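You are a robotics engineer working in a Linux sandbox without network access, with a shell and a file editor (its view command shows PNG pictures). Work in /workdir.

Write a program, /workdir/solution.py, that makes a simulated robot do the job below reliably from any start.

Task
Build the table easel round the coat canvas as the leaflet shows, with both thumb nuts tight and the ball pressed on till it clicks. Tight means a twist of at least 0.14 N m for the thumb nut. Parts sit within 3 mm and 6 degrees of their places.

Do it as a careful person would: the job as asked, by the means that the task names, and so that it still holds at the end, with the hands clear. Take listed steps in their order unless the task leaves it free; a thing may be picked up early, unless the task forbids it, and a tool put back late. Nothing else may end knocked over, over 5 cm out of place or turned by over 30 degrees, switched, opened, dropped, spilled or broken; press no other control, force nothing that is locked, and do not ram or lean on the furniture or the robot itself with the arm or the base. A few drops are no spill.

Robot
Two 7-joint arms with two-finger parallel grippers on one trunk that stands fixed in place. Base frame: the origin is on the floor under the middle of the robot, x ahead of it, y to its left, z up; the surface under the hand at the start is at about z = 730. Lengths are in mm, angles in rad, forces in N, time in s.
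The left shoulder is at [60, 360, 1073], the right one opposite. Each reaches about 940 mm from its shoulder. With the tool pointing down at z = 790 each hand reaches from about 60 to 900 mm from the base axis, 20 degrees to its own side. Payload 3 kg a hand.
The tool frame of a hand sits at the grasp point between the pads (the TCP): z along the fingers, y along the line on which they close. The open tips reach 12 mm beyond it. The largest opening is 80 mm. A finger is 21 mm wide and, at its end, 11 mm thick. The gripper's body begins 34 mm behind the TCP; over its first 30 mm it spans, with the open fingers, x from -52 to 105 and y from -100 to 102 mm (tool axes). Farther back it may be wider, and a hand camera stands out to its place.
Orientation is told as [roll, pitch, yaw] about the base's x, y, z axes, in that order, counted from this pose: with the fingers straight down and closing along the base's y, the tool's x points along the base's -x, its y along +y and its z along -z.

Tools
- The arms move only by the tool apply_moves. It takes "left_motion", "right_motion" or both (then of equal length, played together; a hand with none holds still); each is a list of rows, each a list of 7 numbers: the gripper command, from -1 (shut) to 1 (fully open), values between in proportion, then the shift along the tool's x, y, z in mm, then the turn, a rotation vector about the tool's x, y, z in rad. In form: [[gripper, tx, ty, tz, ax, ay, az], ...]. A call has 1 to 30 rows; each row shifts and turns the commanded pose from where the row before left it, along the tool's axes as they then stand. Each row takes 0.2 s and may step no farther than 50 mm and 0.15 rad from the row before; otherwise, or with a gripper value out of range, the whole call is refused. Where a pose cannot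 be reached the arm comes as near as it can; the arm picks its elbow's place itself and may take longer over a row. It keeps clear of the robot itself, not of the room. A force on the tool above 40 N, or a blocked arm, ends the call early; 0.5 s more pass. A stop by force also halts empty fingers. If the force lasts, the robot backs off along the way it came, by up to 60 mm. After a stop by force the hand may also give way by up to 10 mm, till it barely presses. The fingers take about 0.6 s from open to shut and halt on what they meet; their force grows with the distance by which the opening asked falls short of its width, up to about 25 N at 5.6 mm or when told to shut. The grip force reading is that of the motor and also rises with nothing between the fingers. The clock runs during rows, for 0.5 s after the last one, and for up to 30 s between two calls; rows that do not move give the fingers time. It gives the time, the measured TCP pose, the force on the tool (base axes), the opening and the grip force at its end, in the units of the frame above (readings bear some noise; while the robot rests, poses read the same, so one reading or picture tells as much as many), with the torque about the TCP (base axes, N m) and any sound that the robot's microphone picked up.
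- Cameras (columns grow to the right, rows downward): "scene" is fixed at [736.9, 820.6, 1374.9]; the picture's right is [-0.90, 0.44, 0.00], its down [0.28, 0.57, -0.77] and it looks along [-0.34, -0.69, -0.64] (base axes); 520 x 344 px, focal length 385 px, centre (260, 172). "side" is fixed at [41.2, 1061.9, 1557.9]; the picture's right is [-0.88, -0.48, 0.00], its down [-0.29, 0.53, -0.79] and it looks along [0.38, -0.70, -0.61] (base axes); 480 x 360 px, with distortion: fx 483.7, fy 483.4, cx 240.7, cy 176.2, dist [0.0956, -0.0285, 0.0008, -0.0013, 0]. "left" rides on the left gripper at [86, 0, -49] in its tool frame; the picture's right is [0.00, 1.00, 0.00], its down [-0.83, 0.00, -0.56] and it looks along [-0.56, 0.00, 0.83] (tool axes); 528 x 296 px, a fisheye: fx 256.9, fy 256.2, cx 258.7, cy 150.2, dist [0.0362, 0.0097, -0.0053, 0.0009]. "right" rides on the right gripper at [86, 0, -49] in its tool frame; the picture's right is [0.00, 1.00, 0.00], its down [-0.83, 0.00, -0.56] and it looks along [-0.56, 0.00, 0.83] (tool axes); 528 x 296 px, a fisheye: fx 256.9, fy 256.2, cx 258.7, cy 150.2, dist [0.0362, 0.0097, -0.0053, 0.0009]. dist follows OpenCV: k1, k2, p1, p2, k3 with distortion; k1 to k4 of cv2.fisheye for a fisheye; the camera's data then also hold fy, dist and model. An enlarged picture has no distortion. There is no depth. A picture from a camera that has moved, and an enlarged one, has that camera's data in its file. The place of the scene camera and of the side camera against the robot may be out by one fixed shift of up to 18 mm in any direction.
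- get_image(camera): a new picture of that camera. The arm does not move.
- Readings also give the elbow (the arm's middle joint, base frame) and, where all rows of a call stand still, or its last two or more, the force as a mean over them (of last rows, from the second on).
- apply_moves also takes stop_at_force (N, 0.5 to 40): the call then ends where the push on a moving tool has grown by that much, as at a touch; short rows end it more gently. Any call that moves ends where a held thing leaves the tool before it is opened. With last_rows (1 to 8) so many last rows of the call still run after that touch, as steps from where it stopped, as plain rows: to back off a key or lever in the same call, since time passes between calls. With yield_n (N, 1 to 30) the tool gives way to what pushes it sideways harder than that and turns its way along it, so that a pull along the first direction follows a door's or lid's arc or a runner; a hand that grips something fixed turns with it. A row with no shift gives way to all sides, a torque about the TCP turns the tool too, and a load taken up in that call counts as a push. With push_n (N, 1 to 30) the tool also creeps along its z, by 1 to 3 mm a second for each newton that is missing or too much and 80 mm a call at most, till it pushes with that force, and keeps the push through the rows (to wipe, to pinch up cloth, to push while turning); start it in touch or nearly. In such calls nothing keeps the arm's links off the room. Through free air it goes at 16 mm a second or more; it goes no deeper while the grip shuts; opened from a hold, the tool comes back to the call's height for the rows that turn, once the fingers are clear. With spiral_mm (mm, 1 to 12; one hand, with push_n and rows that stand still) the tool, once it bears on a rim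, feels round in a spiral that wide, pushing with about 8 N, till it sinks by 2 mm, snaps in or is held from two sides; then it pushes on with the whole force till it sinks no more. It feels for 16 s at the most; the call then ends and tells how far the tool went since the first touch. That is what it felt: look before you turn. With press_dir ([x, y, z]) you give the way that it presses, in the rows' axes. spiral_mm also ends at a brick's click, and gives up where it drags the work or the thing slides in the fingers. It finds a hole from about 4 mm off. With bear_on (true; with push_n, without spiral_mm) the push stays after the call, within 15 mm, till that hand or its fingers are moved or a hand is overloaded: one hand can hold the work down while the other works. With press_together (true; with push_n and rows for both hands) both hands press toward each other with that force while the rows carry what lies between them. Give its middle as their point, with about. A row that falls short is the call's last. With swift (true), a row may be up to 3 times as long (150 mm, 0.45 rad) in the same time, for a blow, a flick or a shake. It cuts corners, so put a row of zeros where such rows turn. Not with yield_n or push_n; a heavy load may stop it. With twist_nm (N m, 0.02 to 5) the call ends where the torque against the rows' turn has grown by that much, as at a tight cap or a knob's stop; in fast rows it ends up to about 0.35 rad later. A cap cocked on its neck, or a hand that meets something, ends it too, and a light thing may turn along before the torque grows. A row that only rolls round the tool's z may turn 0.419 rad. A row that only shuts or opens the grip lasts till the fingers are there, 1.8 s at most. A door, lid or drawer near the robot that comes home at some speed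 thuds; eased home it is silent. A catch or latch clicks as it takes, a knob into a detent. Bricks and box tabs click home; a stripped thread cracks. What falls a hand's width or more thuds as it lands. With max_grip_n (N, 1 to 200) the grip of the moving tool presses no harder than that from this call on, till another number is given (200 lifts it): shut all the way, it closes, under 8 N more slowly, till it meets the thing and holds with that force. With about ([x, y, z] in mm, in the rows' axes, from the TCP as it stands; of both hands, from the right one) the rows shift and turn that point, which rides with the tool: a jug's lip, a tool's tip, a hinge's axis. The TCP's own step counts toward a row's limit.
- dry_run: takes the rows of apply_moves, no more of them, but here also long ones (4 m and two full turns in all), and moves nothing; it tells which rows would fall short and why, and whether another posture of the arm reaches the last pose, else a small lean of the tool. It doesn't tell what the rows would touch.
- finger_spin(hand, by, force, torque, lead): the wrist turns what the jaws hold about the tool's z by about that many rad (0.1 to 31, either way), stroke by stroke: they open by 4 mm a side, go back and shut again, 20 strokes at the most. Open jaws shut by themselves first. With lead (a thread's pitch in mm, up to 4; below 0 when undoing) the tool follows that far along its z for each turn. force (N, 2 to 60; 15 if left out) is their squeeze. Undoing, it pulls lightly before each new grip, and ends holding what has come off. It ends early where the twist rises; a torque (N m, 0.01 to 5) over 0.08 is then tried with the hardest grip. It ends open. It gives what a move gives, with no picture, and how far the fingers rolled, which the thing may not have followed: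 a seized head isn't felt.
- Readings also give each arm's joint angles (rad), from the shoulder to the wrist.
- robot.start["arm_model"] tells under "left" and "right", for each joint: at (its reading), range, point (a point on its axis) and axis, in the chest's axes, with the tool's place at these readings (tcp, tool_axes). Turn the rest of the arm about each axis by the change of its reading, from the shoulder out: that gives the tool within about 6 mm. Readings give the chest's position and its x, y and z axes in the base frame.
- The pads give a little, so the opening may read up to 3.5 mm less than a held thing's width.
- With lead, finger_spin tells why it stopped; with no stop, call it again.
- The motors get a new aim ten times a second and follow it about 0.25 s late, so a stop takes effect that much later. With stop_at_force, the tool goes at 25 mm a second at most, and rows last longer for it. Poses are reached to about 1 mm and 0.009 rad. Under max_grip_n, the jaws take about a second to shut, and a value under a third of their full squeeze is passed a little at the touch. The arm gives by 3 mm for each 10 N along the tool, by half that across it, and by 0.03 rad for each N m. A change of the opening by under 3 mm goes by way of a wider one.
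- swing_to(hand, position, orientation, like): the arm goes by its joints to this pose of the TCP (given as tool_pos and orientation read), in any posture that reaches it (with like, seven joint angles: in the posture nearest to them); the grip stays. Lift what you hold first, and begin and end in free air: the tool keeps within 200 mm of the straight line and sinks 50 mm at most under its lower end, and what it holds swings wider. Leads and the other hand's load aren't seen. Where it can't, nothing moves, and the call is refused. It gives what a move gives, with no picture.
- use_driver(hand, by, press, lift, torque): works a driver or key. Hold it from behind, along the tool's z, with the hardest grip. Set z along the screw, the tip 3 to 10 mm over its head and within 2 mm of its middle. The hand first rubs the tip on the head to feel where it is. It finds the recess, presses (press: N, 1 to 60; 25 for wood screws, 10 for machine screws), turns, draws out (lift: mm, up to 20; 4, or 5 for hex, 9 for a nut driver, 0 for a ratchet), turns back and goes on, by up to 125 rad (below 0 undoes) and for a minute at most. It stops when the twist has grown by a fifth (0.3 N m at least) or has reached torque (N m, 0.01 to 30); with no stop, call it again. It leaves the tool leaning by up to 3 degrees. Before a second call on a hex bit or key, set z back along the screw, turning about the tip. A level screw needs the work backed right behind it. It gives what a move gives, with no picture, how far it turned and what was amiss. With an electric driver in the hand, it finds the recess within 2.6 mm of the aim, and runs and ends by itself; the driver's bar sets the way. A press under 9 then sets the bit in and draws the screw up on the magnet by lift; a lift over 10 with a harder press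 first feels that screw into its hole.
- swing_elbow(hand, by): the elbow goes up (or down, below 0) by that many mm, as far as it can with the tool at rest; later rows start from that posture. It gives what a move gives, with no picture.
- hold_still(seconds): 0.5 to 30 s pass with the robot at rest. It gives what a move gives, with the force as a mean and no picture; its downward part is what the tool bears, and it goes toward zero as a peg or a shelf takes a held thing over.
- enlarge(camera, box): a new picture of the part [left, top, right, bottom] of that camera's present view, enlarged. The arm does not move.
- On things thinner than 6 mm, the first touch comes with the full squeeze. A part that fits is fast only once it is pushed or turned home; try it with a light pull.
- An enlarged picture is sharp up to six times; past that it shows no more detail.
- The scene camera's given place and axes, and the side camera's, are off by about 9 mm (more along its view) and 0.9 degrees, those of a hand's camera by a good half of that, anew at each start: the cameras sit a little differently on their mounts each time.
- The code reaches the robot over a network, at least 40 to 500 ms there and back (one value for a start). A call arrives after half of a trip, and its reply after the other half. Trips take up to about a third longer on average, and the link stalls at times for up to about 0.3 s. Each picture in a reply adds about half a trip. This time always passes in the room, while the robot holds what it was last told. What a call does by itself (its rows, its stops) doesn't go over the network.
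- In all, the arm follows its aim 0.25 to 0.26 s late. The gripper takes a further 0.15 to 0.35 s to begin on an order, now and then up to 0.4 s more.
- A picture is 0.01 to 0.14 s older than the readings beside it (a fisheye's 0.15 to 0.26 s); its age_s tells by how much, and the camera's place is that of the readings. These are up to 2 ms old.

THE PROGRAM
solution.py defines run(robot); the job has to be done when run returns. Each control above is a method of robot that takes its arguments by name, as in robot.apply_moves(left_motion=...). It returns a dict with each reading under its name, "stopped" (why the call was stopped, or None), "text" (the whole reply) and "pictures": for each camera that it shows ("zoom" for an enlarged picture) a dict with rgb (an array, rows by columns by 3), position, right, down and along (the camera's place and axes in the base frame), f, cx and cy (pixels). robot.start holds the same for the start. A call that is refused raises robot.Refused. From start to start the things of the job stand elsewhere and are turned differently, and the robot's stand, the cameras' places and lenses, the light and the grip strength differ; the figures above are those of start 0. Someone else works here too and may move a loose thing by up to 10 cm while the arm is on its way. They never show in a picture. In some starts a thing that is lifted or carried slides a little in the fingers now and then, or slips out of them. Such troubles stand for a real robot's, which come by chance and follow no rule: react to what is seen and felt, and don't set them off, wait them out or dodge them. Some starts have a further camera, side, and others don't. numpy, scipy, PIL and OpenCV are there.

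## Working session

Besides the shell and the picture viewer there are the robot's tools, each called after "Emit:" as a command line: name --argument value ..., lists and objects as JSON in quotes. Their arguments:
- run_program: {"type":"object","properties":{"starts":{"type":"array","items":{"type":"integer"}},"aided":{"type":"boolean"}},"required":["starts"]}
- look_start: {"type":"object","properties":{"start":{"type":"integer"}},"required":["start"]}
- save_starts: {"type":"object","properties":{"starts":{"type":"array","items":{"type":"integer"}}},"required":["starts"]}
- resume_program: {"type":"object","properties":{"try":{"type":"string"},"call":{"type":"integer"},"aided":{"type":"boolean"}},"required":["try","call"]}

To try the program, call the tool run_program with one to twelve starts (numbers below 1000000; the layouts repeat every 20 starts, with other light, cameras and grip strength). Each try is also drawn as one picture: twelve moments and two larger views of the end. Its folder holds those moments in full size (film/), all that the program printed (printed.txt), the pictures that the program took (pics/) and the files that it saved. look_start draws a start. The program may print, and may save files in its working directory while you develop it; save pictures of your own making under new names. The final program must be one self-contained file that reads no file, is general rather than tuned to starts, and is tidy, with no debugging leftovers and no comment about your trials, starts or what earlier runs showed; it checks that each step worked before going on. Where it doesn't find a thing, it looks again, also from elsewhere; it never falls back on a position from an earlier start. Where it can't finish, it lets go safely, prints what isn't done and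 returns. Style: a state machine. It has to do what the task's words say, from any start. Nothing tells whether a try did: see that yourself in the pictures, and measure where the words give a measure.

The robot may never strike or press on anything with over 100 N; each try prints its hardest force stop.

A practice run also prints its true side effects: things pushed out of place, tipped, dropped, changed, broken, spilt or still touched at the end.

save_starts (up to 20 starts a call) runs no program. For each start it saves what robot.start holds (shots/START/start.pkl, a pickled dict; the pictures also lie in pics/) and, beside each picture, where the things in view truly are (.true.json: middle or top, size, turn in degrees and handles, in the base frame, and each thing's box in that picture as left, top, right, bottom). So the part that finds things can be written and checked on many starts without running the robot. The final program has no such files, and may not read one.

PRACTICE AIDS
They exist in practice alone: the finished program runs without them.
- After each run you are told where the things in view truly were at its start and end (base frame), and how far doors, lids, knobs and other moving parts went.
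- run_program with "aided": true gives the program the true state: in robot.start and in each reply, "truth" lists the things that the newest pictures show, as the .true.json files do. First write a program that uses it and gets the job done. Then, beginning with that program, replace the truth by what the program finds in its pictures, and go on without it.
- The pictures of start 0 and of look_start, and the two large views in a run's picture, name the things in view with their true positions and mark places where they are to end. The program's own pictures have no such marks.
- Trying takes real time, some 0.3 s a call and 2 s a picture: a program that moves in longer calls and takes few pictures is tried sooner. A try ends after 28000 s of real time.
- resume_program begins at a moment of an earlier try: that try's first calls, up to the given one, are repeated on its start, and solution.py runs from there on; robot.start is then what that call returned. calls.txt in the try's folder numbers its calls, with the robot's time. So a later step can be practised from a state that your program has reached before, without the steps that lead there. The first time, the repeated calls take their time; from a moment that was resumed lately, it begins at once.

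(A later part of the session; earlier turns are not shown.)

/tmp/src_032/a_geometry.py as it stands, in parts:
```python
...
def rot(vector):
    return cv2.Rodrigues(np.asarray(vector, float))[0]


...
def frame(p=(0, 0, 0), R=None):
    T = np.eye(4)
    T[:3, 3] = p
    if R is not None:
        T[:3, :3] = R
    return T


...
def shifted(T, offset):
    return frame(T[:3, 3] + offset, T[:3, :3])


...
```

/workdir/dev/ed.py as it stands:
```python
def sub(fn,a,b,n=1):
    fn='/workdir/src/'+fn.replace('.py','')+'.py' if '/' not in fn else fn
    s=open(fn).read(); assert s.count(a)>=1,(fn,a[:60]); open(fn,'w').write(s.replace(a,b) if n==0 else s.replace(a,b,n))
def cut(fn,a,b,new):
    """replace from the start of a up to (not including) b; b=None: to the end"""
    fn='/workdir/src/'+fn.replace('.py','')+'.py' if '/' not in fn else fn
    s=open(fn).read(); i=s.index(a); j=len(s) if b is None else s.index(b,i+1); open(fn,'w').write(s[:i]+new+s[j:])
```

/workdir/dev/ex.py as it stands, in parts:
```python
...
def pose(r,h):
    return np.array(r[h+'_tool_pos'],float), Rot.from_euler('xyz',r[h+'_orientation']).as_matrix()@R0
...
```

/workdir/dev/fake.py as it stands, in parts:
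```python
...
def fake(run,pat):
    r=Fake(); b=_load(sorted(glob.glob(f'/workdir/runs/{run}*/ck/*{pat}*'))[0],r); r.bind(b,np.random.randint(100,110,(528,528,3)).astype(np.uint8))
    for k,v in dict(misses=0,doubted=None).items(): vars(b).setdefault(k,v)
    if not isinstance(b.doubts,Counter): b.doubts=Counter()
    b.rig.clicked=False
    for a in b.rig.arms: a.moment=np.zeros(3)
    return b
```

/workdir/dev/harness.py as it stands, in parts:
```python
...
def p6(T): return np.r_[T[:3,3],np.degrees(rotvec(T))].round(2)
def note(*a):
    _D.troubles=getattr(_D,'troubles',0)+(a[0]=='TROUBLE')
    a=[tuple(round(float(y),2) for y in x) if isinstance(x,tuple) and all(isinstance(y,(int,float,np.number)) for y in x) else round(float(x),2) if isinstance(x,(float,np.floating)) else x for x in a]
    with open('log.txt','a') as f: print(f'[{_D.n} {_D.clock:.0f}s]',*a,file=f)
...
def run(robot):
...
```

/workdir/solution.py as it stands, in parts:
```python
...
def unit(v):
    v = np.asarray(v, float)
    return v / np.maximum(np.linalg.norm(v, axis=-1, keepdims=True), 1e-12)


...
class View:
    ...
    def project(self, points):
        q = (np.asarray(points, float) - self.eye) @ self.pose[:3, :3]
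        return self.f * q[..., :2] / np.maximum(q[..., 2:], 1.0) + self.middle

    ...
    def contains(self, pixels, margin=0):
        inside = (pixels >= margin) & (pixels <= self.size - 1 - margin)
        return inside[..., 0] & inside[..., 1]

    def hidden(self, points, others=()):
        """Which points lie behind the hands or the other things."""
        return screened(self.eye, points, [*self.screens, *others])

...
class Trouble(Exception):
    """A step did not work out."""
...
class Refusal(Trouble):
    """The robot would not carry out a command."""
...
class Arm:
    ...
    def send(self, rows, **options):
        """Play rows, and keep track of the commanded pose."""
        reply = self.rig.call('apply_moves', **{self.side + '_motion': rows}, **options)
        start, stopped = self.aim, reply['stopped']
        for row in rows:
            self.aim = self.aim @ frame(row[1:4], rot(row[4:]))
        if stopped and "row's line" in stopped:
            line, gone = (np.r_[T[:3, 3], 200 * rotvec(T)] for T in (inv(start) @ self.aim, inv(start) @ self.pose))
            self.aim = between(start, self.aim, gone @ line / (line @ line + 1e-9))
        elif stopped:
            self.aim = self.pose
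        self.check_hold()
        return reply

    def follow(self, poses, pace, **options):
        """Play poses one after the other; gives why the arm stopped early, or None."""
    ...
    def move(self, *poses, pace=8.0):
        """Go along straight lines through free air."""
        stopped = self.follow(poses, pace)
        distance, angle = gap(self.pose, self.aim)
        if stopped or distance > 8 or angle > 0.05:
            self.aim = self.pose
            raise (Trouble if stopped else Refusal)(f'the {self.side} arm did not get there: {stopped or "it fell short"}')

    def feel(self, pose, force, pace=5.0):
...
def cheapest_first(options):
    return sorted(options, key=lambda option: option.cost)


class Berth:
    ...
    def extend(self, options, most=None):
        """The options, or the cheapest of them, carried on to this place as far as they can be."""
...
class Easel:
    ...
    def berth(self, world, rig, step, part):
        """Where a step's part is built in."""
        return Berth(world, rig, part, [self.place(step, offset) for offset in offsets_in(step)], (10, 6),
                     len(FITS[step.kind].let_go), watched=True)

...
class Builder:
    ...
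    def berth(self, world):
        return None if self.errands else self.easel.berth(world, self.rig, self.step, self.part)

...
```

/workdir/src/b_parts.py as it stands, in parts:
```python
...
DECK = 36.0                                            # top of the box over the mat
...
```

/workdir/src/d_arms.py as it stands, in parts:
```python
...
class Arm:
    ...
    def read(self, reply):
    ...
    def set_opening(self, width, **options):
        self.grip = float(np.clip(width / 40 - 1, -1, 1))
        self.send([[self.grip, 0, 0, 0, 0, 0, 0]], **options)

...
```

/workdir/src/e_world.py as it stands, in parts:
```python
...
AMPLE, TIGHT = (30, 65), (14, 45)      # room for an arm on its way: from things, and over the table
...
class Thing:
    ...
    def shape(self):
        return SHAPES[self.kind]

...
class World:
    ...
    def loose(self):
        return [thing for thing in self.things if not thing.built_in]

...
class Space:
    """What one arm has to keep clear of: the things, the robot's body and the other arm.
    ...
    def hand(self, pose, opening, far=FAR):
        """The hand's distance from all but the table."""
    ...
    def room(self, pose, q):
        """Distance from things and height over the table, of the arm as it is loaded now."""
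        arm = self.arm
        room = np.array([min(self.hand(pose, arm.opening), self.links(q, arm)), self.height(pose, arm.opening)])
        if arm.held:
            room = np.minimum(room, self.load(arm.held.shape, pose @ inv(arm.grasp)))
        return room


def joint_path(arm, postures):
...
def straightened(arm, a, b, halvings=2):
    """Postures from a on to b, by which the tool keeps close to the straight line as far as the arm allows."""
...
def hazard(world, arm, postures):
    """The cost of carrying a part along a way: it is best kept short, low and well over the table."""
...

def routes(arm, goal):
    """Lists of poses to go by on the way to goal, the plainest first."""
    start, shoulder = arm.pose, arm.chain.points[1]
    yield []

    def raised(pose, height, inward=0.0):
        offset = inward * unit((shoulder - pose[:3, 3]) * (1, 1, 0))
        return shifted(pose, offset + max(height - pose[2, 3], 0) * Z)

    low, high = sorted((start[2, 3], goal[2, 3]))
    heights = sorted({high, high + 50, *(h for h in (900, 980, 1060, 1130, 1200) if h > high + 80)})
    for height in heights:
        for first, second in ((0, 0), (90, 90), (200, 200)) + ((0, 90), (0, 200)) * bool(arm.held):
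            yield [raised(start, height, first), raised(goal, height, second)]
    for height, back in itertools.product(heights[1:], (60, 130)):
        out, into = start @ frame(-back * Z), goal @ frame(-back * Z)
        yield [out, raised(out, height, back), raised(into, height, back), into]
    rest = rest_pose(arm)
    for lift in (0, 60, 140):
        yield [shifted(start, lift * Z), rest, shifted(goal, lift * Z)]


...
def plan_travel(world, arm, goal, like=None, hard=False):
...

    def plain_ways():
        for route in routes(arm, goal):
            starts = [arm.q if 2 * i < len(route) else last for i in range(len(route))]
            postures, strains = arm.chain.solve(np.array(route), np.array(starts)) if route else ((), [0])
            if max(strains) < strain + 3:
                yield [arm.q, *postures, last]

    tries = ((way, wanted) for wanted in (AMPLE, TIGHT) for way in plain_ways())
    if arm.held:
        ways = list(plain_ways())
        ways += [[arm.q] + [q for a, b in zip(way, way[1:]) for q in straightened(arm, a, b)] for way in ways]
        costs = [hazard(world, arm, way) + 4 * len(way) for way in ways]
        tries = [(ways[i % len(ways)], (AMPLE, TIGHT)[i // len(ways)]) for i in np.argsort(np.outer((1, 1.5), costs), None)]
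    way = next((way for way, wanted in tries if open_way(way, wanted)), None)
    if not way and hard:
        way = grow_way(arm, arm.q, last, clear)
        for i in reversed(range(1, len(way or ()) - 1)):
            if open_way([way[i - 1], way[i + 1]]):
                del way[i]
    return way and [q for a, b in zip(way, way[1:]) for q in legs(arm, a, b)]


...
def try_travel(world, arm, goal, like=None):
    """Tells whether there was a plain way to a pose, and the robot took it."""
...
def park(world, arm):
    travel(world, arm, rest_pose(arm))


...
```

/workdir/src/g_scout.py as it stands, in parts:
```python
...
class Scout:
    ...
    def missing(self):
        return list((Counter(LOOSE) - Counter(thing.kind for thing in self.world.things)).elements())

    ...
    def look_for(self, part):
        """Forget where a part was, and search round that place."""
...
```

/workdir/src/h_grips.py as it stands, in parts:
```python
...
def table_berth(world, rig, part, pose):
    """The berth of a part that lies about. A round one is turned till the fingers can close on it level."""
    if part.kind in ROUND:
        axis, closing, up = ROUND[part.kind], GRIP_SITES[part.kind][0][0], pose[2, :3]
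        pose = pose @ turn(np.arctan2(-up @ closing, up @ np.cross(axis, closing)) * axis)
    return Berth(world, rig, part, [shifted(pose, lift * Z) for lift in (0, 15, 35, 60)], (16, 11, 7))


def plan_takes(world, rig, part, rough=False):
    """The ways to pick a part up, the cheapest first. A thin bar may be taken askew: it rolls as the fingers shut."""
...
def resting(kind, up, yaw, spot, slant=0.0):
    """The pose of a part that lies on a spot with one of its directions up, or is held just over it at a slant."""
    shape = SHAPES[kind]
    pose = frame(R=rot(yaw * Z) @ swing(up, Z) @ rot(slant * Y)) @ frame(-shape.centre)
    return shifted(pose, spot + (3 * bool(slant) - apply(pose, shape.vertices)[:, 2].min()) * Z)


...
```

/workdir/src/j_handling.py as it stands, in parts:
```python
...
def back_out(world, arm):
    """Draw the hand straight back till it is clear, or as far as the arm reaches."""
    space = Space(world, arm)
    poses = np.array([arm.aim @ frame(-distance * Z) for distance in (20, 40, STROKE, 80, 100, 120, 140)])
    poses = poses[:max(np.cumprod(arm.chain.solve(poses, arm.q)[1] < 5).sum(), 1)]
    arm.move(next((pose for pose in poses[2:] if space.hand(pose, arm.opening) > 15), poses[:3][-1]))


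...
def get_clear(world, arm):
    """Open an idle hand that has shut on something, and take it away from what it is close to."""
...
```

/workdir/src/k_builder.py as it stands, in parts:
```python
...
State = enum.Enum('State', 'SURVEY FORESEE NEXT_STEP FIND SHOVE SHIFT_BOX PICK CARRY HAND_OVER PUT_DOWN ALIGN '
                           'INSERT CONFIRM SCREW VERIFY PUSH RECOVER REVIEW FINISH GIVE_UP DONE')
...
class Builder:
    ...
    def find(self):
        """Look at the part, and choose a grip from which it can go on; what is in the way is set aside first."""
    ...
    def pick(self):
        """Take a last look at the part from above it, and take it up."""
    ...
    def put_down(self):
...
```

```bash
cd /workdir; cat > /tmp/e5.py <<'E'
exec(open('/workdir/dev/ed.py').read())
cut('e_world','''    tries = ((way, wanted) for wanted in (AMPLE, TIGHT) for way in plain_ways())''','''    way = next((way for way, wanted in tries''','''    if arm.held:
        tries = safest_first(world, arm, list(plain_ways()))
    else:
        tries = ((way, wanted) for wanted in (AMPLE, TIGHT) for way in plain_ways())
''')
sub('e_world','''def routes(arm, goal):''','''def safest_first(world, arm, ways):
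    """The ways to carry a part and their straightened forms, each with the room to ask for, the best first."""
    ways = ways + [way[:1] + [q for a, b in zip(way, way[1:]) for q in straightened(arm, a, b)] for way in ways]
    costs = [hazard(world, arm, way) + 4 * len(way) for way in ways]
    tries = [(weight * cost, way, room) for weight, room in ((1, AMPLE), (1.5, TIGHT)) for cost, way in zip(costs, ways)]
    return [(way, room) for _, way, room in sorted(tries, key=lambda entry: entry[0])]


def routes(arm, goal):''')
E
python3 /tmp/e5.py; sed -n '/^def plan_travel/,/^def take_leg/p' src/e_world.py; cat build.py; python3 build.py; awk 'length>120{print FILENAME": "FNR": "length}' solution.py | wc -l; sed -n 1,95p src/a_geometry.py; sed -n '1,/^class Chain/p' src/d_arms.py;  sed -n '/^class Rig/,$p' src/d_arms.py
```

```text
def plan_travel(world, arm, goal, like=None, hard=False):
    """The postures to go by on a clear way to goal, or None. If hard, a winding way will do."""
    space = Space(world, arm)
    (last,), (strain,) = arm.chain.solve(goal, like)
    if np.isinf(strain):
        return None
    ends = [(pose, space.room(pose, q)) for pose, q in ((arm.pose, arm.q), (goal, last))]

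    def clear(pose, q, wanted=TIGHT):
        for end, room in ends:
            wanted = np.minimum(wanted, room - 2 + 0.2 * max(gap(end, pose)[0] - 20, 0))
        return (space.room(pose, q) >= wanted).all()

    def open_way(postures, wanted=TIGHT):
        poses, steps = joint_path(arm, postures)
        return all(clear(poses[i], steps[i], wanted) for i in np.argsort(np.arange(len(poses)) % 4, kind='stable'))

    def plain_ways():
        for route in routes(arm, goal):
            starts = [arm.q if 2 * i < len(route) else last for i in range(len(route))]
            postures, strains = arm.chain.solve(np.array(route), np.array(starts)) if route else ((), [0])
            if max(strains) < strain + 3:
                yield [arm.q, *postures, last]

    if arm.held:
        tries = safest_first(world, arm, list(plain_ways()))
    else:
        tries = ((way, wanted) for wanted in (AMPLE, TIGHT) for way in plain_ways())
    way = next((way for way, wanted in tries if open_way(way, wanted)), None)
    if not way and hard:
        way = grow_way(arm, arm.q, last, clear)
        for i in reversed(range(1, len(way or ()) - 1)):
            if open_way([way[i - 1], way[i + 1]]):
                del way[i]
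    return way and [q for a, b in zip(way, way[1:]) for q in legs(arm, a, b)]


def take_leg(arm, pose, posture, halvings=2):
"""build.py -> final solution.py ; build.py dev [key=value ...] -> with harness (stop=regex, resume=ckfile, state=, script=)"""
import glob,sys,json,re,os
text='\n\n'.join(open(f).read() for f in sorted(glob.glob('/workdir/src/*.py')))
if sys.argv[1:]:
    text+='\n\n'+open('/workdir/dev/harness.py').read(); cfg={'resume':{}}
    for a in sys.argv[2:]:
        k,v=a.split('=',1)
        if k=='resume':
            run,pat=v.split(':'); f=sorted(glob.glob(f'/workdir/runs/{run}*/ck/*{pat}*'))
            f=f[0]; cfg['resume'][re.search(r'start(\d+)',f).group(1)]=f; print('try',f.split('/')[3],'call',int(os.path.basename(f).split('_')[0]),os.path.basename(f))
        else: cfg[k]='/workdir/'+v if k=='script' else v
    json.dump(cfg,open('/workdir/dev/cfg.json','w'))
else: text=''.join(l for l in text.splitlines(True) if not l.rstrip().endswith('# dev'))
compile(text,'solution.py','exec')
open('/workdir/solution.py','w').write(text)
print(len(text.splitlines()),'lines')
3411 lines
6
import contextlib
import enum
import functools
import itertools
from collections import Counter, namedtuple

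import cv2
import numpy as np
from scipy.linalg import block_diag
from scipy.spatial import ConvexHull, cKDTree
from scipy.spatial.transform import Rotation

# ---------------------------------------------------------------------------
# Poses (4 x 4 matrices, mm)
# ---------------------------------------------------------------------------

X, Y, Z = np.eye(3)
DEG = np.pi / 180


def unit(v):
    v = np.asarray(v, float)
    return v / np.maximum(np.linalg.norm(v, axis=-1, keepdims=True), 1e-12)


def rot(vector):
    return cv2.Rodrigues(np.asarray(vector, float))[0]


def rotvec(R):
    return Rotation.from_matrix(R[:3, :3]).as_rotvec()


def frame(p=(0, 0, 0), R=None):
    T = np.eye(4)
    T[:3, 3] = p
    if R is not None:
        T[:3, :3] = R
    return T


def turn(vector):
    return frame(R=rot(vector))


def inv(T):
    return frame(-T[:3, :3].T @ T[:3, 3], T[:3, :3].T)


def apply(T, points):
    return np.asarray(points, float) @ T[:3, :3].T + T[:3, 3]


def shifted(T, offset):
    return frame(T[:3, 3] + offset, T[:3, :3])


def gap(A, B):
    """Distance and angle between two poses."""
    cosine = (np.trace(A[:3, :3].T @ B[:3, :3]) - 1) / 2
    return np.linalg.norm(A[:3, 3] - B[:3, 3]), np.arccos(np.clip(cosine, -1, 1))


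def between(A, B, s):
    step = rotvec(A[:3, :3].T @ B[:3, :3])
    return frame(A[:3, 3] + s * (B[:3, 3] - A[:3, 3]), A[:3, :3] @ rot(s * step))


def swing(a, b):
    """The smallest rotation that takes direction a to direction b."""
    a, b = unit(a), unit(b)
    axis = np.cross(a, b)
    if np.linalg.norm(axis) < 1e-9:
        axis = np.cross(a, X if abs(a[0]) < 0.9 else Y)
    return rot(unit(axis) * np.arccos(np.clip(a @ b, -1, 1)))


def level(T):
    """The nearest pose whose z points straight up."""
    return frame(T[:3, 3], swing(T[:3, 2], Z) @ T[:3, :3])


def tool_frame(p, approach, closing):
    z = unit(approach)
    y = unit(closing - z * (z @ closing))
    return frame(p, np.column_stack([np.cross(y, z), y, z]))


# ---------------------------------------------------------------------------
# Shapes: convex solids with the edges that show in a picture
# ---------------------------------------------------------------------------

class Shape:
    """A rigid thing, put together from blocks, turned pieces and hole rims."""

# ---------------------------------------------------------------------------
# The arms: their reach, their outline, and their commands
# ---------------------------------------------------------------------------

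SIDES = ('left', 'right')
TOOL_DOWN = np.diag([-1.0, 1.0, -1.0])
MOUNT = frame((86.2, 0, -48.6), tool_frame((0, 0, 0), (-0.5636, 0, 0.8260), (-0.8260, 0, -0.5636))[:3, :3])
LENS = (257.0, np.array([258.7, 150.2]), np.array([528, 296]))    # focal length, centre, size
FINGER_TIP, FINGER_HALF = 12.0, 10.5


class Trouble(Exception):
    """A step did not work out."""


class Bump(Trouble):
    """The fingers met something that they were to pass."""


class Refusal(Trouble):
    """The robot would not carry out a command."""


@functools.lru_cache(maxsize=None)
def hand_boxes(opening):
    """The hand as boxes in tool axes: middles and half sizes. The first eight are the fingers."""
    spans = [((-FINGER_HALF, FINGER_HALF), sorted((side * opening / 2, side * (opening / 2 + thickness))), z)
             for side in (-1, 1)
             for thickness, z in ((12.5, (5, FINGER_TIP)), (16.5, (-4, 5)), (20.5, (-14, -4)), (26, (-36, -14)))]
    spans += [((-32, 30.5), (-101, 102), (-112, -34)), ((-44, 44), (-92, 92), (-152, -110)),     # body and wrist
              ((-52, -30), (-27, 27), (-83, -45)), ((-47, -30), (-55, 55), (-83, -43)),
              ((-41, -30), (-90, 90), (-83, -41))]
    spans += [(x, (-half, half), z) for x, half, z in (                                           # the camera
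        ((30, 40), 6, (-100, -70)), ((30, 45), 11, (-112, -81)), ((40, 62), 6, (-93, -76)), ((62, 80), 11, (-88, -68)),
        ((84, 97), 14, (-84, -50)), ((73, 103), 14, (-82, -59)), ((74, 109), 14, (-76, -67)))]
    spans = np.array(spans, float)
    return spans.mean(2), (spans[..., 1] - spans[..., 0]) / 2


def box_corners(middles, halves):
    signs = np.array(list(itertools.product((-1, 1), repeat=3)))
    return middles[:, None] + signs * halves[:, None]


def box_distance(points, middles, halves):
    """Each point's distance from the nearest of the boxes; below 0 inside."""
    points, middles, halves = (np.asarray(a.T, np.float32, 'C') for a in (points, middles, halves))
    out = np.abs(points[:, None] - middles[..., None]) - halves[..., None]
    return (np.sqrt((np.maximum(out, 0) ** 2).sum(0)) + np.minimum(out.max(0), 0)).min(0)


@functools.lru_cache(maxsize=None)
def hand_shape(opening):
    shape = Shape()
    for corners in box_corners(*hand_boxes(opening)):
        shape.solid(corners)
    return shape.done(spacing=7.0)


@functools.lru_cache(maxsize=None)
def finger_shape(opening):
    """The fingers, a little enlarged, as they screen the hand's own camera."""
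    shape = Shape()
    middles, halves = hand_boxes(opening)
    for corners in box_corners(middles[:8], halves[:8] + (0, 1, 0)):
        shape.solid(corners)
    return shape.done(spacing=30.0)


class Chain:
class Rig:
    """Both arms, kept up to date with each reply of the robot."""

    def __init__(self, robot):
        self.robot, self.start = robot, robot.start
        self.arms = [Arm(self, side) for side in SIDES]
        self.resting = True
        self.clicked = False                  # a click has been heard since this was last cleared

    def other(self, arm):
        return self.arms[arm is self.arms[0]]

    def call(self, tool, **arguments):
        try:
            reply = getattr(self.robot, tool)(**arguments)
        except self.robot.Refused as refusal:
            raise Refusal(f'{tool} was refused: {refusal}') from None
        for arm in self.arms:
            arm.read(reply)
        self.resting = tool == 'hold_still'
        self.clicked |= any(line.startswith('heard') and ('click' in line or 'snap' in line)
                            for line in reply['text'].splitlines())
        return reply

    def come_to_rest(self):
        """Pictures are older than their readings, so the arms must have stood for a moment."""
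        if not self.resting:
            self.call('hold_still', seconds=0.6)
```

```bash
cd /workdir; awk 'length>120{print FNR": "$0}' solution.py; cat dev/harness.py; free -m
```

```text
944:             raise (Trouble if stopped else Refusal)(f'the {self.side} arm did not get there: {stopped or "it fell short"}')
1246:     tries = [(weight * cost, way, room) for weight, room in ((1, AMPLE), (1.5, TIGHT)) for cost, way in zip(costs, ways)]
1487:         # In glare the hue is lost. Beech is then what is yellowish or lies on the mat; white on the table tells nothing.
1609:     outs = np.column_stack([np.sqrt(1 - heights ** 2) * np.cos(spins), np.sqrt(1 - heights ** 2) * np.sin(spins), heights])
1615:         seen = (outs @ unit(view.eye - middle) > 0.35) & view.contains(view.project(mouths)) & ~view.hidden(mouths + outs)
2291:             found = cheapest_first(found + [take._replace(cost=take.cost + 0.1 * skew) for take in berth.extend(options)])
import resource,pickle,json,os,sys,time,types,traceback,glob
np.set_printoptions(precision=2,suppress=True,linewidth=200)
_D=types.SimpleNamespace(n=0,clock=0.0,log=None,stop=None,t0=time.time(),last=None)
def p6(T): return np.r_[T[:3,3],np.degrees(rotvec(T))].round(2)
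def note(*a):
    _D.troubles=getattr(_D,'troubles',0)+(a[0]=='TROUBLE')
    a=[tuple(round(float(y),2) for y in x) if isinstance(x,tuple) and all(isinstance(y,(int,float,np.number)) for y in x) else round(float(x),2) if isinstance(x,(float,np.floating)) else x for x in a]
    with open('log.txt','a') as f: print(f'[{_D.n} {_D.clock:.0f}s]',*a,file=f)
def snap(tag,views,things,others=()):
    ims=[]
    for view in views:
        im=view.rgb[:,:,::-1].copy()
        for sh,T in things:
            for q in visible_edges(sh,T,view,[o for o in others if o[1] is not T])[1]: cv2.circle(im,tuple(int(round(v*16)) for v in q),14,(0,0,255),-1,cv2.LINE_AA,4)
        ims.append(cv2.resize(im[::-1,::-1],(528,528)))
    if ims:
        os.makedirs('snap',exist_ok=True); cv2.imwrite(f'snap/{_D.n:04d}_{tag}.jpg',np.hstack(ims),[1,92])
        for v in views: v._cache={}
        _dump((views,[(next(k for k,s in SHAPES.items() if s is sh),T) for sh,T in things if any(s is sh for s in SHAPES.values())]),f'snap/{_D.n:04d}_{tag}.pkl')
class _Spy:
    def __init__(s,robot): s._r=robot; s.Refused=robot.Refused; s.start=robot.start
    def __getattr__(s,name):
        f=getattr(s._r,name)
        def call(**k):
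            _D.n+=1
            if time.time()-_D.t0>_D.real+200: print('capped'); raise _Stop()
            try: r=f(**k)
            except s.Refused as e: note('REFUSED',name,e); raise
            _D.clock=r.get('clock',_D.clock); _D.last=r
            with open('replies.txt','a') as o:
                print(_D.n,name,{a:(f'{len(b)} rows' if a.endswith('motion') else b) for a,b in k.items()},' | '.join(l for l in r.get('text','').split('\n') if not any(w in l for w in('elbow','chest'))),file=o)
            return r
        return call
class _P(pickle.Pickler):
    def persistent_id(s,o):
        if isinstance(o,_Spy): return ('robot',)
        if isinstance(o,State): return ('state',o.name)
        if isinstance(o,type) and globals().get(o.__name__) is o and o.__module__==State.__module__: return ('class',o.__name__)
        if isinstance(o,Shape):
            for k,v in SHAPES.items():
                if v is o: return ('shape',k)
            if len(o.solids)==8: return ('fingers',int(round(2*(np.abs(o.solids[0][:,1]).max()-12))))
            if len(o.solids)==len(hand_boxes(10)[0]): return ('hand',int(round(2*np.abs(o.solids[0][:,1]).min())))
        return None
class _Any:
    def __new__(c,*a): return object.__new__(c)
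def _dump(o,fn):
    with open(fn,'wb') as f: _P(f).dump(o)
def _load(fn,robot=None):
    class U(pickle.Unpickler):
        def persistent_load(s,p):
            return robot if p[0]=='robot' else State[p[1]] if p[0]=='state' else globals().get(p[1],_Any) if p[0]=='class' else SHAPES[p[1]] if p[0]=='shape' else finger_shape(p[1]) if p[0]=='fingers' else hand_shape(p[1])
    return U(open(fn,'rb')).load()
class _Stop(Exception): pass
def checkpoint(b):
    os.makedirs('ck',exist_ok=True); name=b.step.name.replace(' ','_') if b.step else '-'
    for v in b.views or (): v._cache={}
    st=b.rig.start; b.rig.start=None; _dump(b,f'ck/{_D.n:04d}_{name}_{b.state.name}.pkl'); b.rig.start=st
    note('==',name,b.state.name,f'cpu {time.process_time():.0f} real {time.time()-_D.t0:.0f} mem {resource.getrusage(0).ru_maxrss//1000}')
    if _D.troubles>=_D.most or _D.clock>_D.cap or time.time()-_D.t0>_D.real: print('capped'); raise _Stop()
    if _D.stop and re.search(_D.stop,f'{name} {b.state.name}') and _D.n>_D.n0: raise _Stop()
import re,ctypes
def _one_thread():
        for n in ('scipy_openblas_set_num_threads64_','scipy_openblas_set_num_threads'):
            try: getattr(ctypes.CDLL(l),n)(1)
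            except Exception: pass
_one_thread()
def run(robot):
    cv2.setNumThreads(1)
    cfg=json.load(open('/workdir/dev/cfg.json')); _D.stop=cfg.get('stop'); _D.most=int(cfg.get('most',99)); _D.cap=float(cfg.get('cap',2600)); _D.real=float(cfg.get('real',4000)); spy=_Spy(robot); _D.n0=0
    try:
        if robot.start.get('clock',1)>0.5:
            start=re.search(r'start(\d+)',os.getcwd()).group(1); fn=cfg['resume'][start]
            b=_load(fn,spy); _D.n=_D.n0=int(os.path.basename(fn).split('_')[0]); note('resumed',fn)
            for k in [k for k,v in vars(b).items() if hasattr(Builder,k) or isinstance(v,_Any)]: delattr(b,k)
            for k,v in vars(Builder(types.SimpleNamespace(start=pickle.load(open(f'/workdir/shots/{int(start)%20}/start.pkl','rb'))))).items():
                if k not in vars(b): setattr(b,k,v)
            if cfg.get('state'): b.state=State[cfg['state']]
        else: b=Builder(spy)
        start=re.search(r'start(\d+)',os.getcwd()).group(1)
        if cfg.get('skip'+start): STEPS[:]=[s for s in STEPS if not re.search(cfg['skip'+start],s.name)]
        if cfg.get('script'): exec(open(cfg['script']).read(),{**globals(),'b':b})
        else: b.run(); checkpoint(b)
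    except _Stop: print('stopped as asked')
    except Exception: note(traceback.format_exc()); print(traceback.format_exc()[-600:])
               total        used        free      shared  buff/cache   available
Mem:            3991         412        2577          13        1272        3579
Swap:              0           0           0
```

```bash
cd /workdir; cat > /tmp/e6.py <<'E'
exec(open('/workdir/dev/ed.py').read())
sub('d_arms','''        if stopped or distance > 8 or angle > 0.05:
            self.aim = self.pose
            raise (Trouble if stopped else Refusal)(f'the {self.side} arm did not get there: {stopped or "it fell short"}')
''','''        if stopped:
            raise Trouble(f'the {self.side} arm was stopped: {stopped}')
        if distance > 8 or angle > 0.05:
            self.aim = self.pose
            raise Refusal(f'the {self.side} arm fell short')
''')
sub('d_arms','''        if stopped:
            raise Trouble(f'the {self.side} arm was stopped: {stopped}')
''','''        if stopped:
            self.aim = self.pose
            raise Trouble(f'the {self.side} arm was stopped: {stopped}')
''')
sub('e_world','''    tries = [(weight * cost, way, room) for weight, room in ((1, AMPLE), (1.5, TIGHT)) for cost, way in zip(costs, ways)]
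''','''    tries = [(weight * cost, way, room) for weight, room in ((1, AMPLE), (1.5, TIGHT))
             for cost, way in zip(costs, ways)]
''')
sub('f_search','''        # In glare the hue is lost. Beech is then what is yellowish or lies on the mat; white on the table tells nothing.
''','''        # Glare hides the hue. Beech is then what is yellowish or lies on the mat; white on the table tells nothing.
''')
sub('f_search','''    outs = np.column_stack([np.sqrt(1 - heights ** 2) * np.cos(spins), np.sqrt(1 - heights ** 2) * np.sin(spins), heights])
''','''    outs = np.column_stack([*(np.sqrt(1 - heights ** 2) * (np.cos(spins), np.sin(spins))), heights])
''')
sub('f_search','''        seen = (outs @ unit(view.eye - middle) > 0.35) & view.contains(view.project(mouths)) & ~view.hidden(mouths + outs)
''','''        facing = outs @ unit(view.eye - middle) > 0.35
        seen = facing & view.contains(view.project(mouths)) & ~view.hidden(mouths + outs)
''')
sub('h_grips','''            found = cheapest_first(found + [take._replace(cost=take.cost + 0.1 * skew) for take in berth.extend(options)])
''','''            takes = [take._replace(cost=take.cost + 0.1 * skew) for take in berth.extend(options)]
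            found = cheapest_first(found + takes)
''')
E
python3 /tmp/e6.py; sed -i "s/            if cfg.get('state'): b.state=State\[cfg\['state'\]\]/            vars(b.world).setdefault('deck',None); _D.stop=cfg.get('stop'+start,_D.stop)\n&/" dev/harness.py
sed -i "s/    b.rig.clicked=False/    b.rig.clicked=False; vars(b.world).setdefault('deck',None)/" dev/fake.py
python3 build.py; awk 'length>120{print FNR": "$0}' solution.py
python3 - <<'E'
exec(open('/workdir/dev/lib.py').read())
h=np.linspace(-1,1,5); s=np.arange(5.)
print(np.column_stack([*(np.sqrt(1 - h ** 2) * (np.cos(s), np.sin(s))), h]))
E
python3 build.py dev most=12 cap=3800 real=5400 resume=041_start112:0327_left_peg_RECOVER 'stop112=ledge FIND'
```

```text
3417 lines
[[ 0.    0.   -1.  ]
 [ 0.47  0.73 -0.5 ]
 [-0.42  0.91  0.  ]
 [-0.86  0.12  0.5 ]
 [-0.   -0.    1.  ]]
try 041_start112 call 327 0327_left_peg_RECOVER.pkl
3549 lines
```

Emit:
resume_program --try "041_start112" --call 327

```text
start 112: the program ran to its end; ended at 888 s after 108 calls; force stops 0; side effects: none; picture: runs/042_start112/film.png
truly, at the start (base frame, mm): easel upright middle [365.0, 267.0, 753.0], turned 112.0 degrees; brass peg middle [319.0, -346.0, 750.0], turned -163.0 degrees; easel upright middle [417.0, 267.0, 753.0], turned 112.0 degrees; brass peg middle [578.0, -224.0, 744.0], turned -173.0 degrees; easel ledge middle [487.0, 265.0, 746.0], turned -90.0 degrees; head rail middle [592.0, 288.0, 747.0], turned -91.0 degrees; easel mast middle [625.0, 266.0, 755.0], turned 161.0 degrees; coat canvas middle [620.0, -245.0, 813.0], turned -90.0 degrees; canvas clamp middle [685.0, -237.0, 742.0], turned -148.0 degrees; pencil drawer middle [467.0, -364.0, 746.0], turned 123.0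 degrees; blue water pot middle [300.0, -268.0, 745.0], turned -55.0 degrees; short red brush middle [543.0, -195.0, 751.0], turned -180.0 degrees; thumb nut middle [408.0, 113.0, 745.0], turned -127.0 degrees; thumb nut middle [502.0, -136.0, 745.0], turned -98.0 degrees; ball finial middle [390.0, -27.0, 750.0], turned 68.0 degrees; easel box middle [537.0, 30.0, 770.0], turned -90.0 degrees
truly, at the end (base frame, mm): easel upright middle [576.0, 80.0, 861.0], turned -90.0 degrees; brass peg middle [561.0, -20.0, 816.0], turned -108.0 degrees; easel upright middle [576.0, -20.0, 861.0], turned -90.0 degrees; brass peg middle [561.0, 80.0, 816.0], turned -101.0 degrees; easel ledge middle [487.0, 265.0, 746.0], turned -90.0 degrees; head rail middle [592.0, 288.0, 747.0], turned -91.0 degrees; easel mast middle [625.0, 266.0, 755.0], turned 163.0 degrees; coat canvas middle [620.0, -245.0, 813.0], turned -90.0 degrees; canvas clamp middle [686.0, -237.0, 742.0], turned -148.0 degrees; pencil drawer middle [467.0, -364.0, 746.0], turned 123.0 degrees; blue water pot middle [300.0, -268.0, 745.0], turned -55.0 degrees; short red brush middle [543.0, -195.0, 751.0], turned -180.0 degrees; thumb nut middle [408.0, 113.0, 745.0], turned -127.0 degrees; thumb nut middle [502.0, -136.0, 745.0], turned -98.0 degrees; ball finial middle [390.0, -27.0, 750.0], turned 68.0 degrees; easel box middle [538.0, 30.0, 770.0], turned -90.0 degrees
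RECOVER: the left arm fell short
stopped as asked
```

```bash
cd /workdir; grep -vE 'box \[|easel \[|joint|shares|knob|hole' runs/042_start112/log.txt | cut -c1-230 | head -60
```

```text
[327 0s] resumed /workdir/runs/041_start112/ck/0327_left_peg_RECOVER.pkl
[327 0s] == left_peg RECOVER cpu 2 real 380 mem 120
[328 645s] TROUBLE the left arm fell short
[328 645s] == left_peg RECOVER cpu 2 real 382 mem 120
[336 660s] == left_peg FIND cpu 6 real 399 mem 120
[344 669s] lay flat peg 0.12 0.41 (0.89, 0.89)
[344 669s] part [ 471.4   153.85  777.7    16.66 -179.23    0.  ] plan hand_over left 0.23 0.88 grip [-0.    0.    2.36  0.   10.    0.  ] z [-0.11  0.14 -0.98] 21.2
[344 669s] == left_peg PICK cpu 49 real 452 mem 185
[350 707s] last look [ 0.03  0.08 -0.07  0.06  0.02 -0.23] 0.91 78
[353 713s] closed 4.6 5.2 [-0.01 -0.04 -0.7  -0.08  0.01  0.2 ] [-0.6  0.7 -0.6]
[354 715s] == left_peg CARRY cpu 49 real 476 mem 185
[354 715s] route hand_over 0.66 z [-0.34  0.   -0.94] x [ 0.94 -0.   -0.34] 24.7 0
[354 715s] == left_peg HAND_OVER cpu 72 real 499 mem 185
[371 764s] in hand [-1.93 -0.24 12.34 -1.49 -1.   -0.27] 0.81
[371 764s] == left_peg CARRY cpu 76 real 538 mem 185
[371 764s] route hand_over 0.65 z [-0.31  0.11 -0.95] x [ 0.92 -0.24 -0.33] 24.7 0
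[371 764s] == left_peg HAND_OVER cpu 98 real 560 mem 185
[389 817s] in hand [-0.31  0.12  0.11  0.36  2.64 -0.03] 0.81
[395 827s] closed 11.6 12.7 [-0.49 -0.2   0.1  -0.03 -0.06 -0.14] [-0.1  0.4  0. ]
[396 828s] released [ 0.2 -0.2  0.4] 16.2
[399 835s] == left_peg CARRY cpu 101 real 610 mem 185
[399 835s] route direct 0.24 z [ 0.79 -0.11 -0.61] x [0.61 0.24 0.75] 22.7 0
[404 846s] == left_peg ALIGN cpu 103 real 618 mem 185
[420 868s] in hand [ 0.98  0.12 -0.02 -0.26 -3.09  0.25] 0.83
[421 868s] == left_peg INSERT cpu 110 real 644 mem 185
[423 876s]   entered 0 (np.float64(14.369892682906766), array([-0.1 ,  0.76,  0.  ])) -0.45
[424 879s]   fed (np.float64(4.1869388413299475), array([-0.54,  0.67,  0.  ])) aside [-0.07  0.53  0.  ] F [1.38 0.2  0.91] M [ 0.   -0.02 -0.01]
[425 881s]   bound (np.float64(-0.436762456499423), array([-0.36,  0.97,  0.  ])) aside [-0.07  0.53  0.  ] F [ 0.93  0.1  -0.17] M [ 0.02 -0.03  0.01]
[425 881s] clicked False
[425 881s] == left_peg CONFIRM cpu 110 real 653 mem 185
[429 882s] locate [ 0.09  0.05 -0.73  0.31  0.19 -0.16] 0.9 77
[429 882s] confirm [ 0.09  0.05 -0.73  0.31  0.19 -0.16] slid [ 0.92 -0.09 -0.65 -0.3  -0.52 -1.35]
[430 884s] released [-0.4 -0.8  0.2] 22.7
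[431 887s] == left_peg VERIFY cpu 111 real 661 mem 185
[435 888s] locate [ 0.02  0.06 -0.58  0.14 -0.69  0.14] 0.89 130
[435 888s] == left_peg NEXT_STEP cpu 112 real 665 mem 185
[435 888s] == ledge FIND cpu 112 real 665 mem 185
```

```bash
cd /workdir; cat > dev/s_deck.py <<'E'
for arm in b.rig.arms:
    try: get_clear(b.world,arm)
    except Trouble: pass
b.scout.look_for(b.part)
def lay(kind,near,off,tilt):
    part,b.views=b.scout.find(kind,np.array(near,float)); b.part=part
    b.option=plan_takes(b.world,b.rig,part)[0]; b.pick(); arm=b.arm
    want=b.easel.box.pose[:3,3]+off
    for yaw in (0,0.6,-0.6,1.5,-1.5,3.1):
        T=frame(want,rot(tilt*Y)@rot(yaw*Z)@part.pose[:3,:3])@frame(-part.shape.centre)@arm.grasp
        if Space(b.world,arm).hand(T,45)>5 and try_travel(b.world,arm,T): break
    else: note('no way to deck'); return part
    arm.held=None; arm.set_opening(45); back_out(b.world,arm); note('laid',kind,p6(part.pose))
    return part
nut=lay('nut',(408,113,745),(-22,-20,DECK+16),-0.4)
b.scout.look_for(nut); note('missing',b.scout.missing(),[(t.kind,t.centre) for t in b.world.loose() if t.kind=='nut'])
nut=min((t for t in b.world.loose() if t.kind=='nut'),key=lambda t:np.linalg.norm(t.centre-b.easel.box.centre))
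peg=lay('peg',(471,154,750),(-24,55,DECK+27),-0.4)
b.errands=[nut]; b.part=peg; b.failed=State.CARRY; b.state=State.RECOVER; b.option=None
b.run()
E
sed -i "s/        if cfg.get('script'): exec(open(cfg\['script'\]).read(),{\*\*globals(),'b':b})/        if cfg.get('script'+start): cfg['script']='\/workdir\/'+cfg['script'+start]\n&/" dev/harness.py; tail -8 dev/harness.py | cut -c1-150
python3 build.py dev most=12 cap=3800 real=5400 resume=041_start112:0327_left_peg_RECOVER 'stop112=ledge FIND' script112=dev/s_deck.py
```

```text
        else: b=Builder(spy)
        start=re.search(r'start(\d+)',os.getcwd()).group(1)
        if cfg.get('skip'+start): STEPS[:]=[s for s in STEPS if not re.search(cfg['skip'+start],s.name)]
        if cfg.get('script'+start): cfg['script']='/workdir/'+cfg['script'+start]
        if cfg.get('script'): exec(open(cfg['script']).read(),{**globals(),'b':b})
        else: b.run(); checkpoint(b)
    except _Stop: print('stopped as asked')
    except Exception: note(traceback.format_exc()); print(traceback.format_exc()[-600:])
try 041_start112 call 327 0327_left_peg_RECOVER.pkl
3550 lines
```

Emit:
resume_program --try "041_start112" --call 327

```text
start 112: the program ran to its end; ended at 652 s after 2 calls; force stops 0; side effects: none; picture: runs/043_start112/film.png
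truly, at the start (base frame, mm): easel upright middle [365.0, 267.0, 753.0], turned 112.0 degrees; brass peg middle [319.0, -346.0, 750.0], turned -163.0 degrees; easel upright middle [417.0, 267.0, 753.0], turned 112.0 degrees; brass peg middle [578.0, -224.0, 744.0], turned -173.0 degrees; easel ledge middle [487.0, 265.0, 746.0], turned -90.0 degrees; head rail middle [592.0, 288.0, 747.0], turned -91.0 degrees; easel mast middle [625.0, 266.0, 755.0], turned 161.0 degrees; coat canvas middle [620.0, -245.0, 813.0], turned -90.0 degrees; canvas clamp middle [685.0, -237.0, 742.0], turned -148.0 degrees; pencil drawer middle [467.0, -364.0, 746.0], turned 123.0 degrees; blue water pot middle [300.0, -268.0, 745.0], turned -55.0 degrees; short red brush middle [543.0, -195.0, 751.0], turned -180.0 degrees; thumb nut middle [408.0, 113.0, 745.0], turned -127.0 degrees; thumb nut middle [502.0, -136.0, 745.0], turned -98.0 degrees; ball finial middle [390.0, -27.0, 750.0], turned 68.0 degrees; easel box middle [537.0, 30.0, 770.0], turned -90.0 degrees
truly, at the end (base frame, mm): easel upright middle [576.0, 80.0, 861.0], turned -90.0 degrees; brass peg middle [560.0, -20.0, 816.0], turned -107.0 degrees; easel upright middle [576.0, -20.0, 861.0], turned -90.0 degrees; brass peg middle [520.0, 128.0, 744.0], turned -74.0 degrees; easel ledge middle [487.0, 265.0, 746.0], turned -90.0 degrees; head rail middle [592.0, 288.0, 747.0], turned -91.0 degrees; easel mast middle [625.0, 266.0, 755.0], turned 163.0 degrees; coat canvas middle [620.0, -245.0, 813.0], turned -90.0 degrees; canvas clamp middle [686.0, -237.0, 742.0], turned -148.0 degrees; pencil drawer middle [467.0, -364.0, 746.0], turned 123.0 degrees; blue water pot middle [300.0, -268.0, 745.0], turned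 -55.0 degrees; short red brush middle [543.0, -195.0, 751.0], turned -180.0 degrees; thumb nut middle [408.0, 113.0, 745.0], turned -127.0 degrees; thumb nut middle [502.0, -136.0, 745.0], turned -98.0 degrees; ball finial middle [390.0, -27.0, 750.0], turned 68.0 degrees; easel box middle [538.0, 30.0, 770.0], turned -90.0 degrees
^^^^^^^^^
  File "solution.py", line 1376, in try_travel
    travel(world, arm, goal, way=way)
    ~~~~~~^^^^^^^^^^^^^^^^^^^^^^^^^^^
  File "solution.py", line 1368, in travel
    take_leg(arm, goal, way[-1])
    ~~~~~~~~^^^^^^^^^^^^^^^^^^^^
  File "solution.py", line 1345, in take_leg
    arm.swing(pose, posture)
    ~~~~~~~~~^^^^^^^^^^^^^^^
  File "solution.py", line 966, in swing
    raise Trouble(f'the {self.side} arm was stopped: {reply["stopped"]}')
<run_path>.Trouble: the left arm was stopped: stopped (left hand): the held thing left the tool; the commanded pose is now the measured one
```

```bash
cd /workdir; cat runs/043_start112/replies.txt | sed 's/right_[a-z_ ]*: [^|]*| //g' | cut -c1-700; echo; awk '$1>=325 && $1<=328' runs/041_start112/replies.txt | sed 's/right_[a-z_ ]*: [^|]*| //g; s/left_joint angles[^|]*//' | cut -c1-800; cat runs/043_start112/log.txt | head -3
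```

```text
328 apply_moves {'left_motion': '8 rows'} clock: 644.6 | left_tool_pos: [474.9, 185.5, 891.2] | left_orientation: [-1.031, -0.03, 0.318] | left_ft_force: [0.4, 0.2, -0.2] | left_moment: [-0.03, 0.02, 0.0] | left_opening: 11.4 | left_grip_force: 25.6 | left_joint angles: [0.19, 0.073, -0.017, 2.653, 1.799, 0.88, -1.127] | left joints allow a turn about the tool's z of: [2.443, -3.142]
329 swing_to {'hand': 'left', 'position': [560.7478322890422, 184.72381654017806, 955.0426258435878], 'orientation': [0.3397099336858227, 0.07262081250747543, -2.586890217758385], 'like': [0.3295236253058242, 0.02978943037352095, 0.013380135805115639, 2.462949520830777, 0.44011049157154525, 0.3695727886210897, -2.6464689598353877]} clock: 652.1 | left_tool_pos: [560.6, 185.0, 954.6] | left_orientation: [0.342, 0.073, -2.585] | left_ft_force: [0.7, -0.4, 0.3] | left_moment: [-0.01, 0.03, -0.01] | left_opening: 0.1 | left_grip_force: 19.5 | left_joint angles: [0.267, 0.03, 0.077, 2.466, 0.442, 0.365, -2.646] | heard: thud | stopped (left hand): the held thing left the tool; the commanded pose 

325 swing_to {'hand': 'left', 'position': [505.05766932190306, 157.69667817107563, 940.3155136095174], 'orientation': [-0.4032348332927164, 0.31394104164920056, 0.584862945317448], 'like': [-0.13517840103053533, 0.010969561688354251, 0.4680635155945132, 2.467791709455671, 0.8173909872691093, 0.6819230770970341, 0.3284389514219781]} clock: 636.9 | left_tool_pos: [504.8, 157.5, 940.2] | left_orientation: [-0.407, 0.316, 0.59] | left_ft_force: [0.6, -0.4, -0.1] | left_moment: [0.0, 0.0, -0.01] | left_opening: 11.3 | left_grip_force: 24.4 | | right_joint angles: [-0.286, -0.862, -0.017, 2.606, -0.016, 1.396, -0.295]
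326 swing_to {'hand': 'left', 'position': [508.918441554024, 87.94793935995177, 829.8675014498983], 'orientation': [-1.0299490643055766, -0.027534524907643743, 0.32231728809026206], 'like': [0.3329732059985339, 0.37548833574405766, 0.05967662402548136, 2.4039762645075835, 2.0722924160688003, 0.800431092963902, -1.2447678601189325]} clock: 639.7 | left_tool_pos: [509.6, 87.8, 830.3] | left_orientation: [-1.032, -0.025, 0.319] | left_ft_force: [-1.1, -0.1, 0.2] | left_moment: [0.04, 0.02, 0.0] | left_opening: 0.2 | left_grip_force: 19.5 | | right_joint angles: [-0.286, -0.862, -0.017, 2.606, -0.016, 1.396, -0.295]
327 apply_moves {'left_motion': '8 rows'} clock: 640.5 | left_tool_pos: [508.9, 88.1, 831.0] | left_orientation: [-1.03, -0.024, 0.318] | left_ft_force: [0.3, 1.1, 0.6] | left_moment: [0.01, 0.0, 0.02] | left_opening: 0.2 | left_grip_force: 19.8 | | left joints allow a turn about the tool's z of: [2.443, -3.316] | stopped in row 2 (left hand): the held thing left the tool; the commanded pose is now the measured one
328 apply_moves {'left_motion': '8 rows'} clock: 642.7 | left_tool_pos: [491.7, 136.6, 860.8] | left_orientation: [-1.03, -0.023, 0.32] | left_ft_force: [0.4, 0.3, -0.4] | left_moment: [0.0, 0.03, -0.03] | left_opening: 0.2 | left_grip_force: 19.3 | | left joints allow a turn about the tool's z of: [2.443, -3.142]
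[327 0s] resumed /workdir/runs/041_start112/ck/0327_left_peg_RECOVER.pkl
[329 652s] Traceback (most recent call last):
  File "solution.py", line 3547, in run
```

```bash
cd /workdir; python3 - <<'E'
s=open('/workdir/dev/s_deck.py').read()
s=s.replace("b.scout.look_for(b.part)\n","""try: park(b.world,b.rig.arms[0])
except Trouble: pass
b.rig.arms[0].set_opening(60)
b.scout.look_for(b.part)
""",1)
open('/workdir/dev/s_deck.py','w').write(s)
E
```

```text
(no output)
```

Emit:
resume_program --try "041_start112" --call 327

```text
start 112: the program ran to its end; ended at 843 s after 128 calls; force stops 0; side effects: ea peg1 on the floor; ea nut0 is still touched; picture: runs/044_start112/film.png
truly, at the start (base frame, mm): easel upright middle [365.0, 267.0, 753.0], turned 112.0 degrees; brass peg middle [319.0, -346.0, 750.0], turned -163.0 degrees; easel upright middle [417.0, 267.0, 753.0], turned 112.0 degrees; brass peg middle [578.0, -224.0, 744.0], turned -173.0 degrees; easel ledge middle [487.0, 265.0, 746.0], turned -90.0 degrees; head rail middle [592.0, 288.0, 747.0], turned -91.0 degrees; easel mast middle [625.0, 266.0, 755.0], turned 161.0 degrees; coat canvas middle [620.0, -245.0, 813.0], turned -90.0 degrees; canvas clamp middle [685.0, -237.0, 742.0], turned -148.0 degrees; pencil drawer middle [467.0, -364.0, 746.0], turned 123.0 degrees; blue water pot middle [300.0, -268.0, 745.0], turned -55.0 degrees; short red brush middle [543.0, -195.0, 751.0], turned -180.0 degrees; thumb nut middle [408.0, 113.0, 745.0], turned -127.0 degrees; thumb nut middle [502.0, -136.0, 745.0], turned -98.0 degrees; ball finial middle [390.0, -27.0, 750.0], turned 68.0 degrees; easel box middle [537.0, 30.0, 770.0], turned -90.0 degrees
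truly, at the end (base frame, mm): easel upright middle [576.0, 80.0, 861.0], turned -90.0 degrees; brass peg middle [560.0, -20.0, 816.0], turned -107.0 degrees; easel upright middle [576.0, -20.0, 861.0], turned -90.0 degrees; brass peg middle [51.0, 447.0, 7.0], turned -113.0 degrees; easel ledge middle [487.0, 265.0, 746.0], turned -90.0 degrees; head rail middle [592.0, 288.0, 747.0], turned -91.0 degrees; easel mast middle [625.0, 266.0, 755.0], turned 162.0 degrees; coat canvas middle [620.0, -245.0, 813.0], turned -90.0 degrees; canvas clamp middle [686.0, -237.0, 742.0], turned -148.0 degrees; pencil drawer middle [467.0, -364.0, 746.0], turned 123.0 degrees; blue water pot middle [300.0, -268.0, 745.0], turned -55.0 degrees; short red brush middle [543.0, -195.0, 751.0], turned -180.0 degrees; thumb nut middle [341.0, 450.0, 1141.0], turned -89.0 degrees; thumb nut middle [502.0, -136.0, 745.0], turned -98.0 degrees; ball finial middle [390.0, -27.0, 750.0], turned 68.0 degrees; easel box middle [538.0, 30.0, 770.0], turned -90.0 degrees
Traceback (most recent call last):
  File "solution.py", line 3547, in run
    if cfg.get('script'): exec(open(cfg['script']).read(),{**globals(),'b':b})
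                          ~~~~^^^^^^^^^^^^^^^^^^^^^^^^^^^^^^^^^^^^^^^^^^^^^^^^
  File "<string>", line 21, in <module>
  File "<string>", line 9, in lay
  File "solution.py", line 2085, in find
    raise Trouble(f'no {kind} is in sight')
<run_path>.Trouble: no peg is in sight
```

```bash
cd /workdir; ls runs/041_start112/ck | sed -n 14,36p | tr '\n' ' '; cat > dev/s_deck.py <<'E'
def lay(kind,near,off,up,yaws):
    part,b.views=b.scout.find(kind,np.array(near,float)); b.part=part
    spot=b.easel.box.pose[:3,3]+off
    takes=plan_takes(b.world,b.rig,part)
    puts=cheapest_first([p for yaw in yaws for p in table_berth(b.world,b.rig,part,resting(kind,up,yaw,spot)).extend(takes,60)[:1]])
    b.option=puts[0].before; b.pick(); b.option=puts[0]; b.put_down(); note('laid',kind,p6(part.pose))
    part.pose=shifted(part.pose,(30,-20,60))
    return part
b.errands=[]
nut=lay('nut',(408,113,745),(-24,-18,DECK),Z,[0])
b.scout.look_for(nut); note('missing',b.scout.missing(),[(t.kind,t.centre) for t in b.world.loose() if t.kind=='nut'])
nut=min((t for t in b.world.loose() if t.kind=='nut'),key=lambda t:np.linalg.norm(t.centre-b.easel.box.centre))
peg=lay('peg',(578,-224,744),(-20,55,DECK),X,[0.5,-0.5,2.6,-2.6])
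b.errands=[nut]; b.part=peg; b.failed=State.CARRY; b.state=State.RECOVER; b.option=None
b.run()
E
python3 build.py dev most=12 cap=3800 real=5400 resume=041_start112:right_peg_FIND 'stop112=left_peg FIND' script112=dev/s_deck.py
```

```text
0161_right_upright_NEXT_STEP.pkl 0169_left_upright_PICK.pkl 0177_left_upright_CARRY.pkl 0180_left_upright_ALIGN.pkl 0196_left_upright_INSERT.pkl 0200_left_upright_CONFIRM.pkl 0206_left_upright_VERIFY.pkl 0210_left_upright_NEXT_STEP.pkl 0210_right_peg_FIND.pkl 0220_right_peg_PICK.pkl 0233_right_peg_CARRY.pkl 0233_right_peg_PUT_DOWN.pkl 0243_right_peg_FIND.pkl 0255_right_peg_PICK.pkl 0264_right_peg_CARRY.pkl 0268_right_peg_ALIGN.pkl 0281_right_peg_INSERT.pkl 0285_right_peg_CONFIRM.pkl 0291_right_peg_VERIFY.pkl 0295_left_peg_FIND.pkl 0295_right_peg_NEXT_STEP.pkl 0308_left_peg_PICK.pkl 0320_left_peg_CARRY.pkl try 041_start112 call 210 0210_right_peg_FIND.pkl
3550 lines
```

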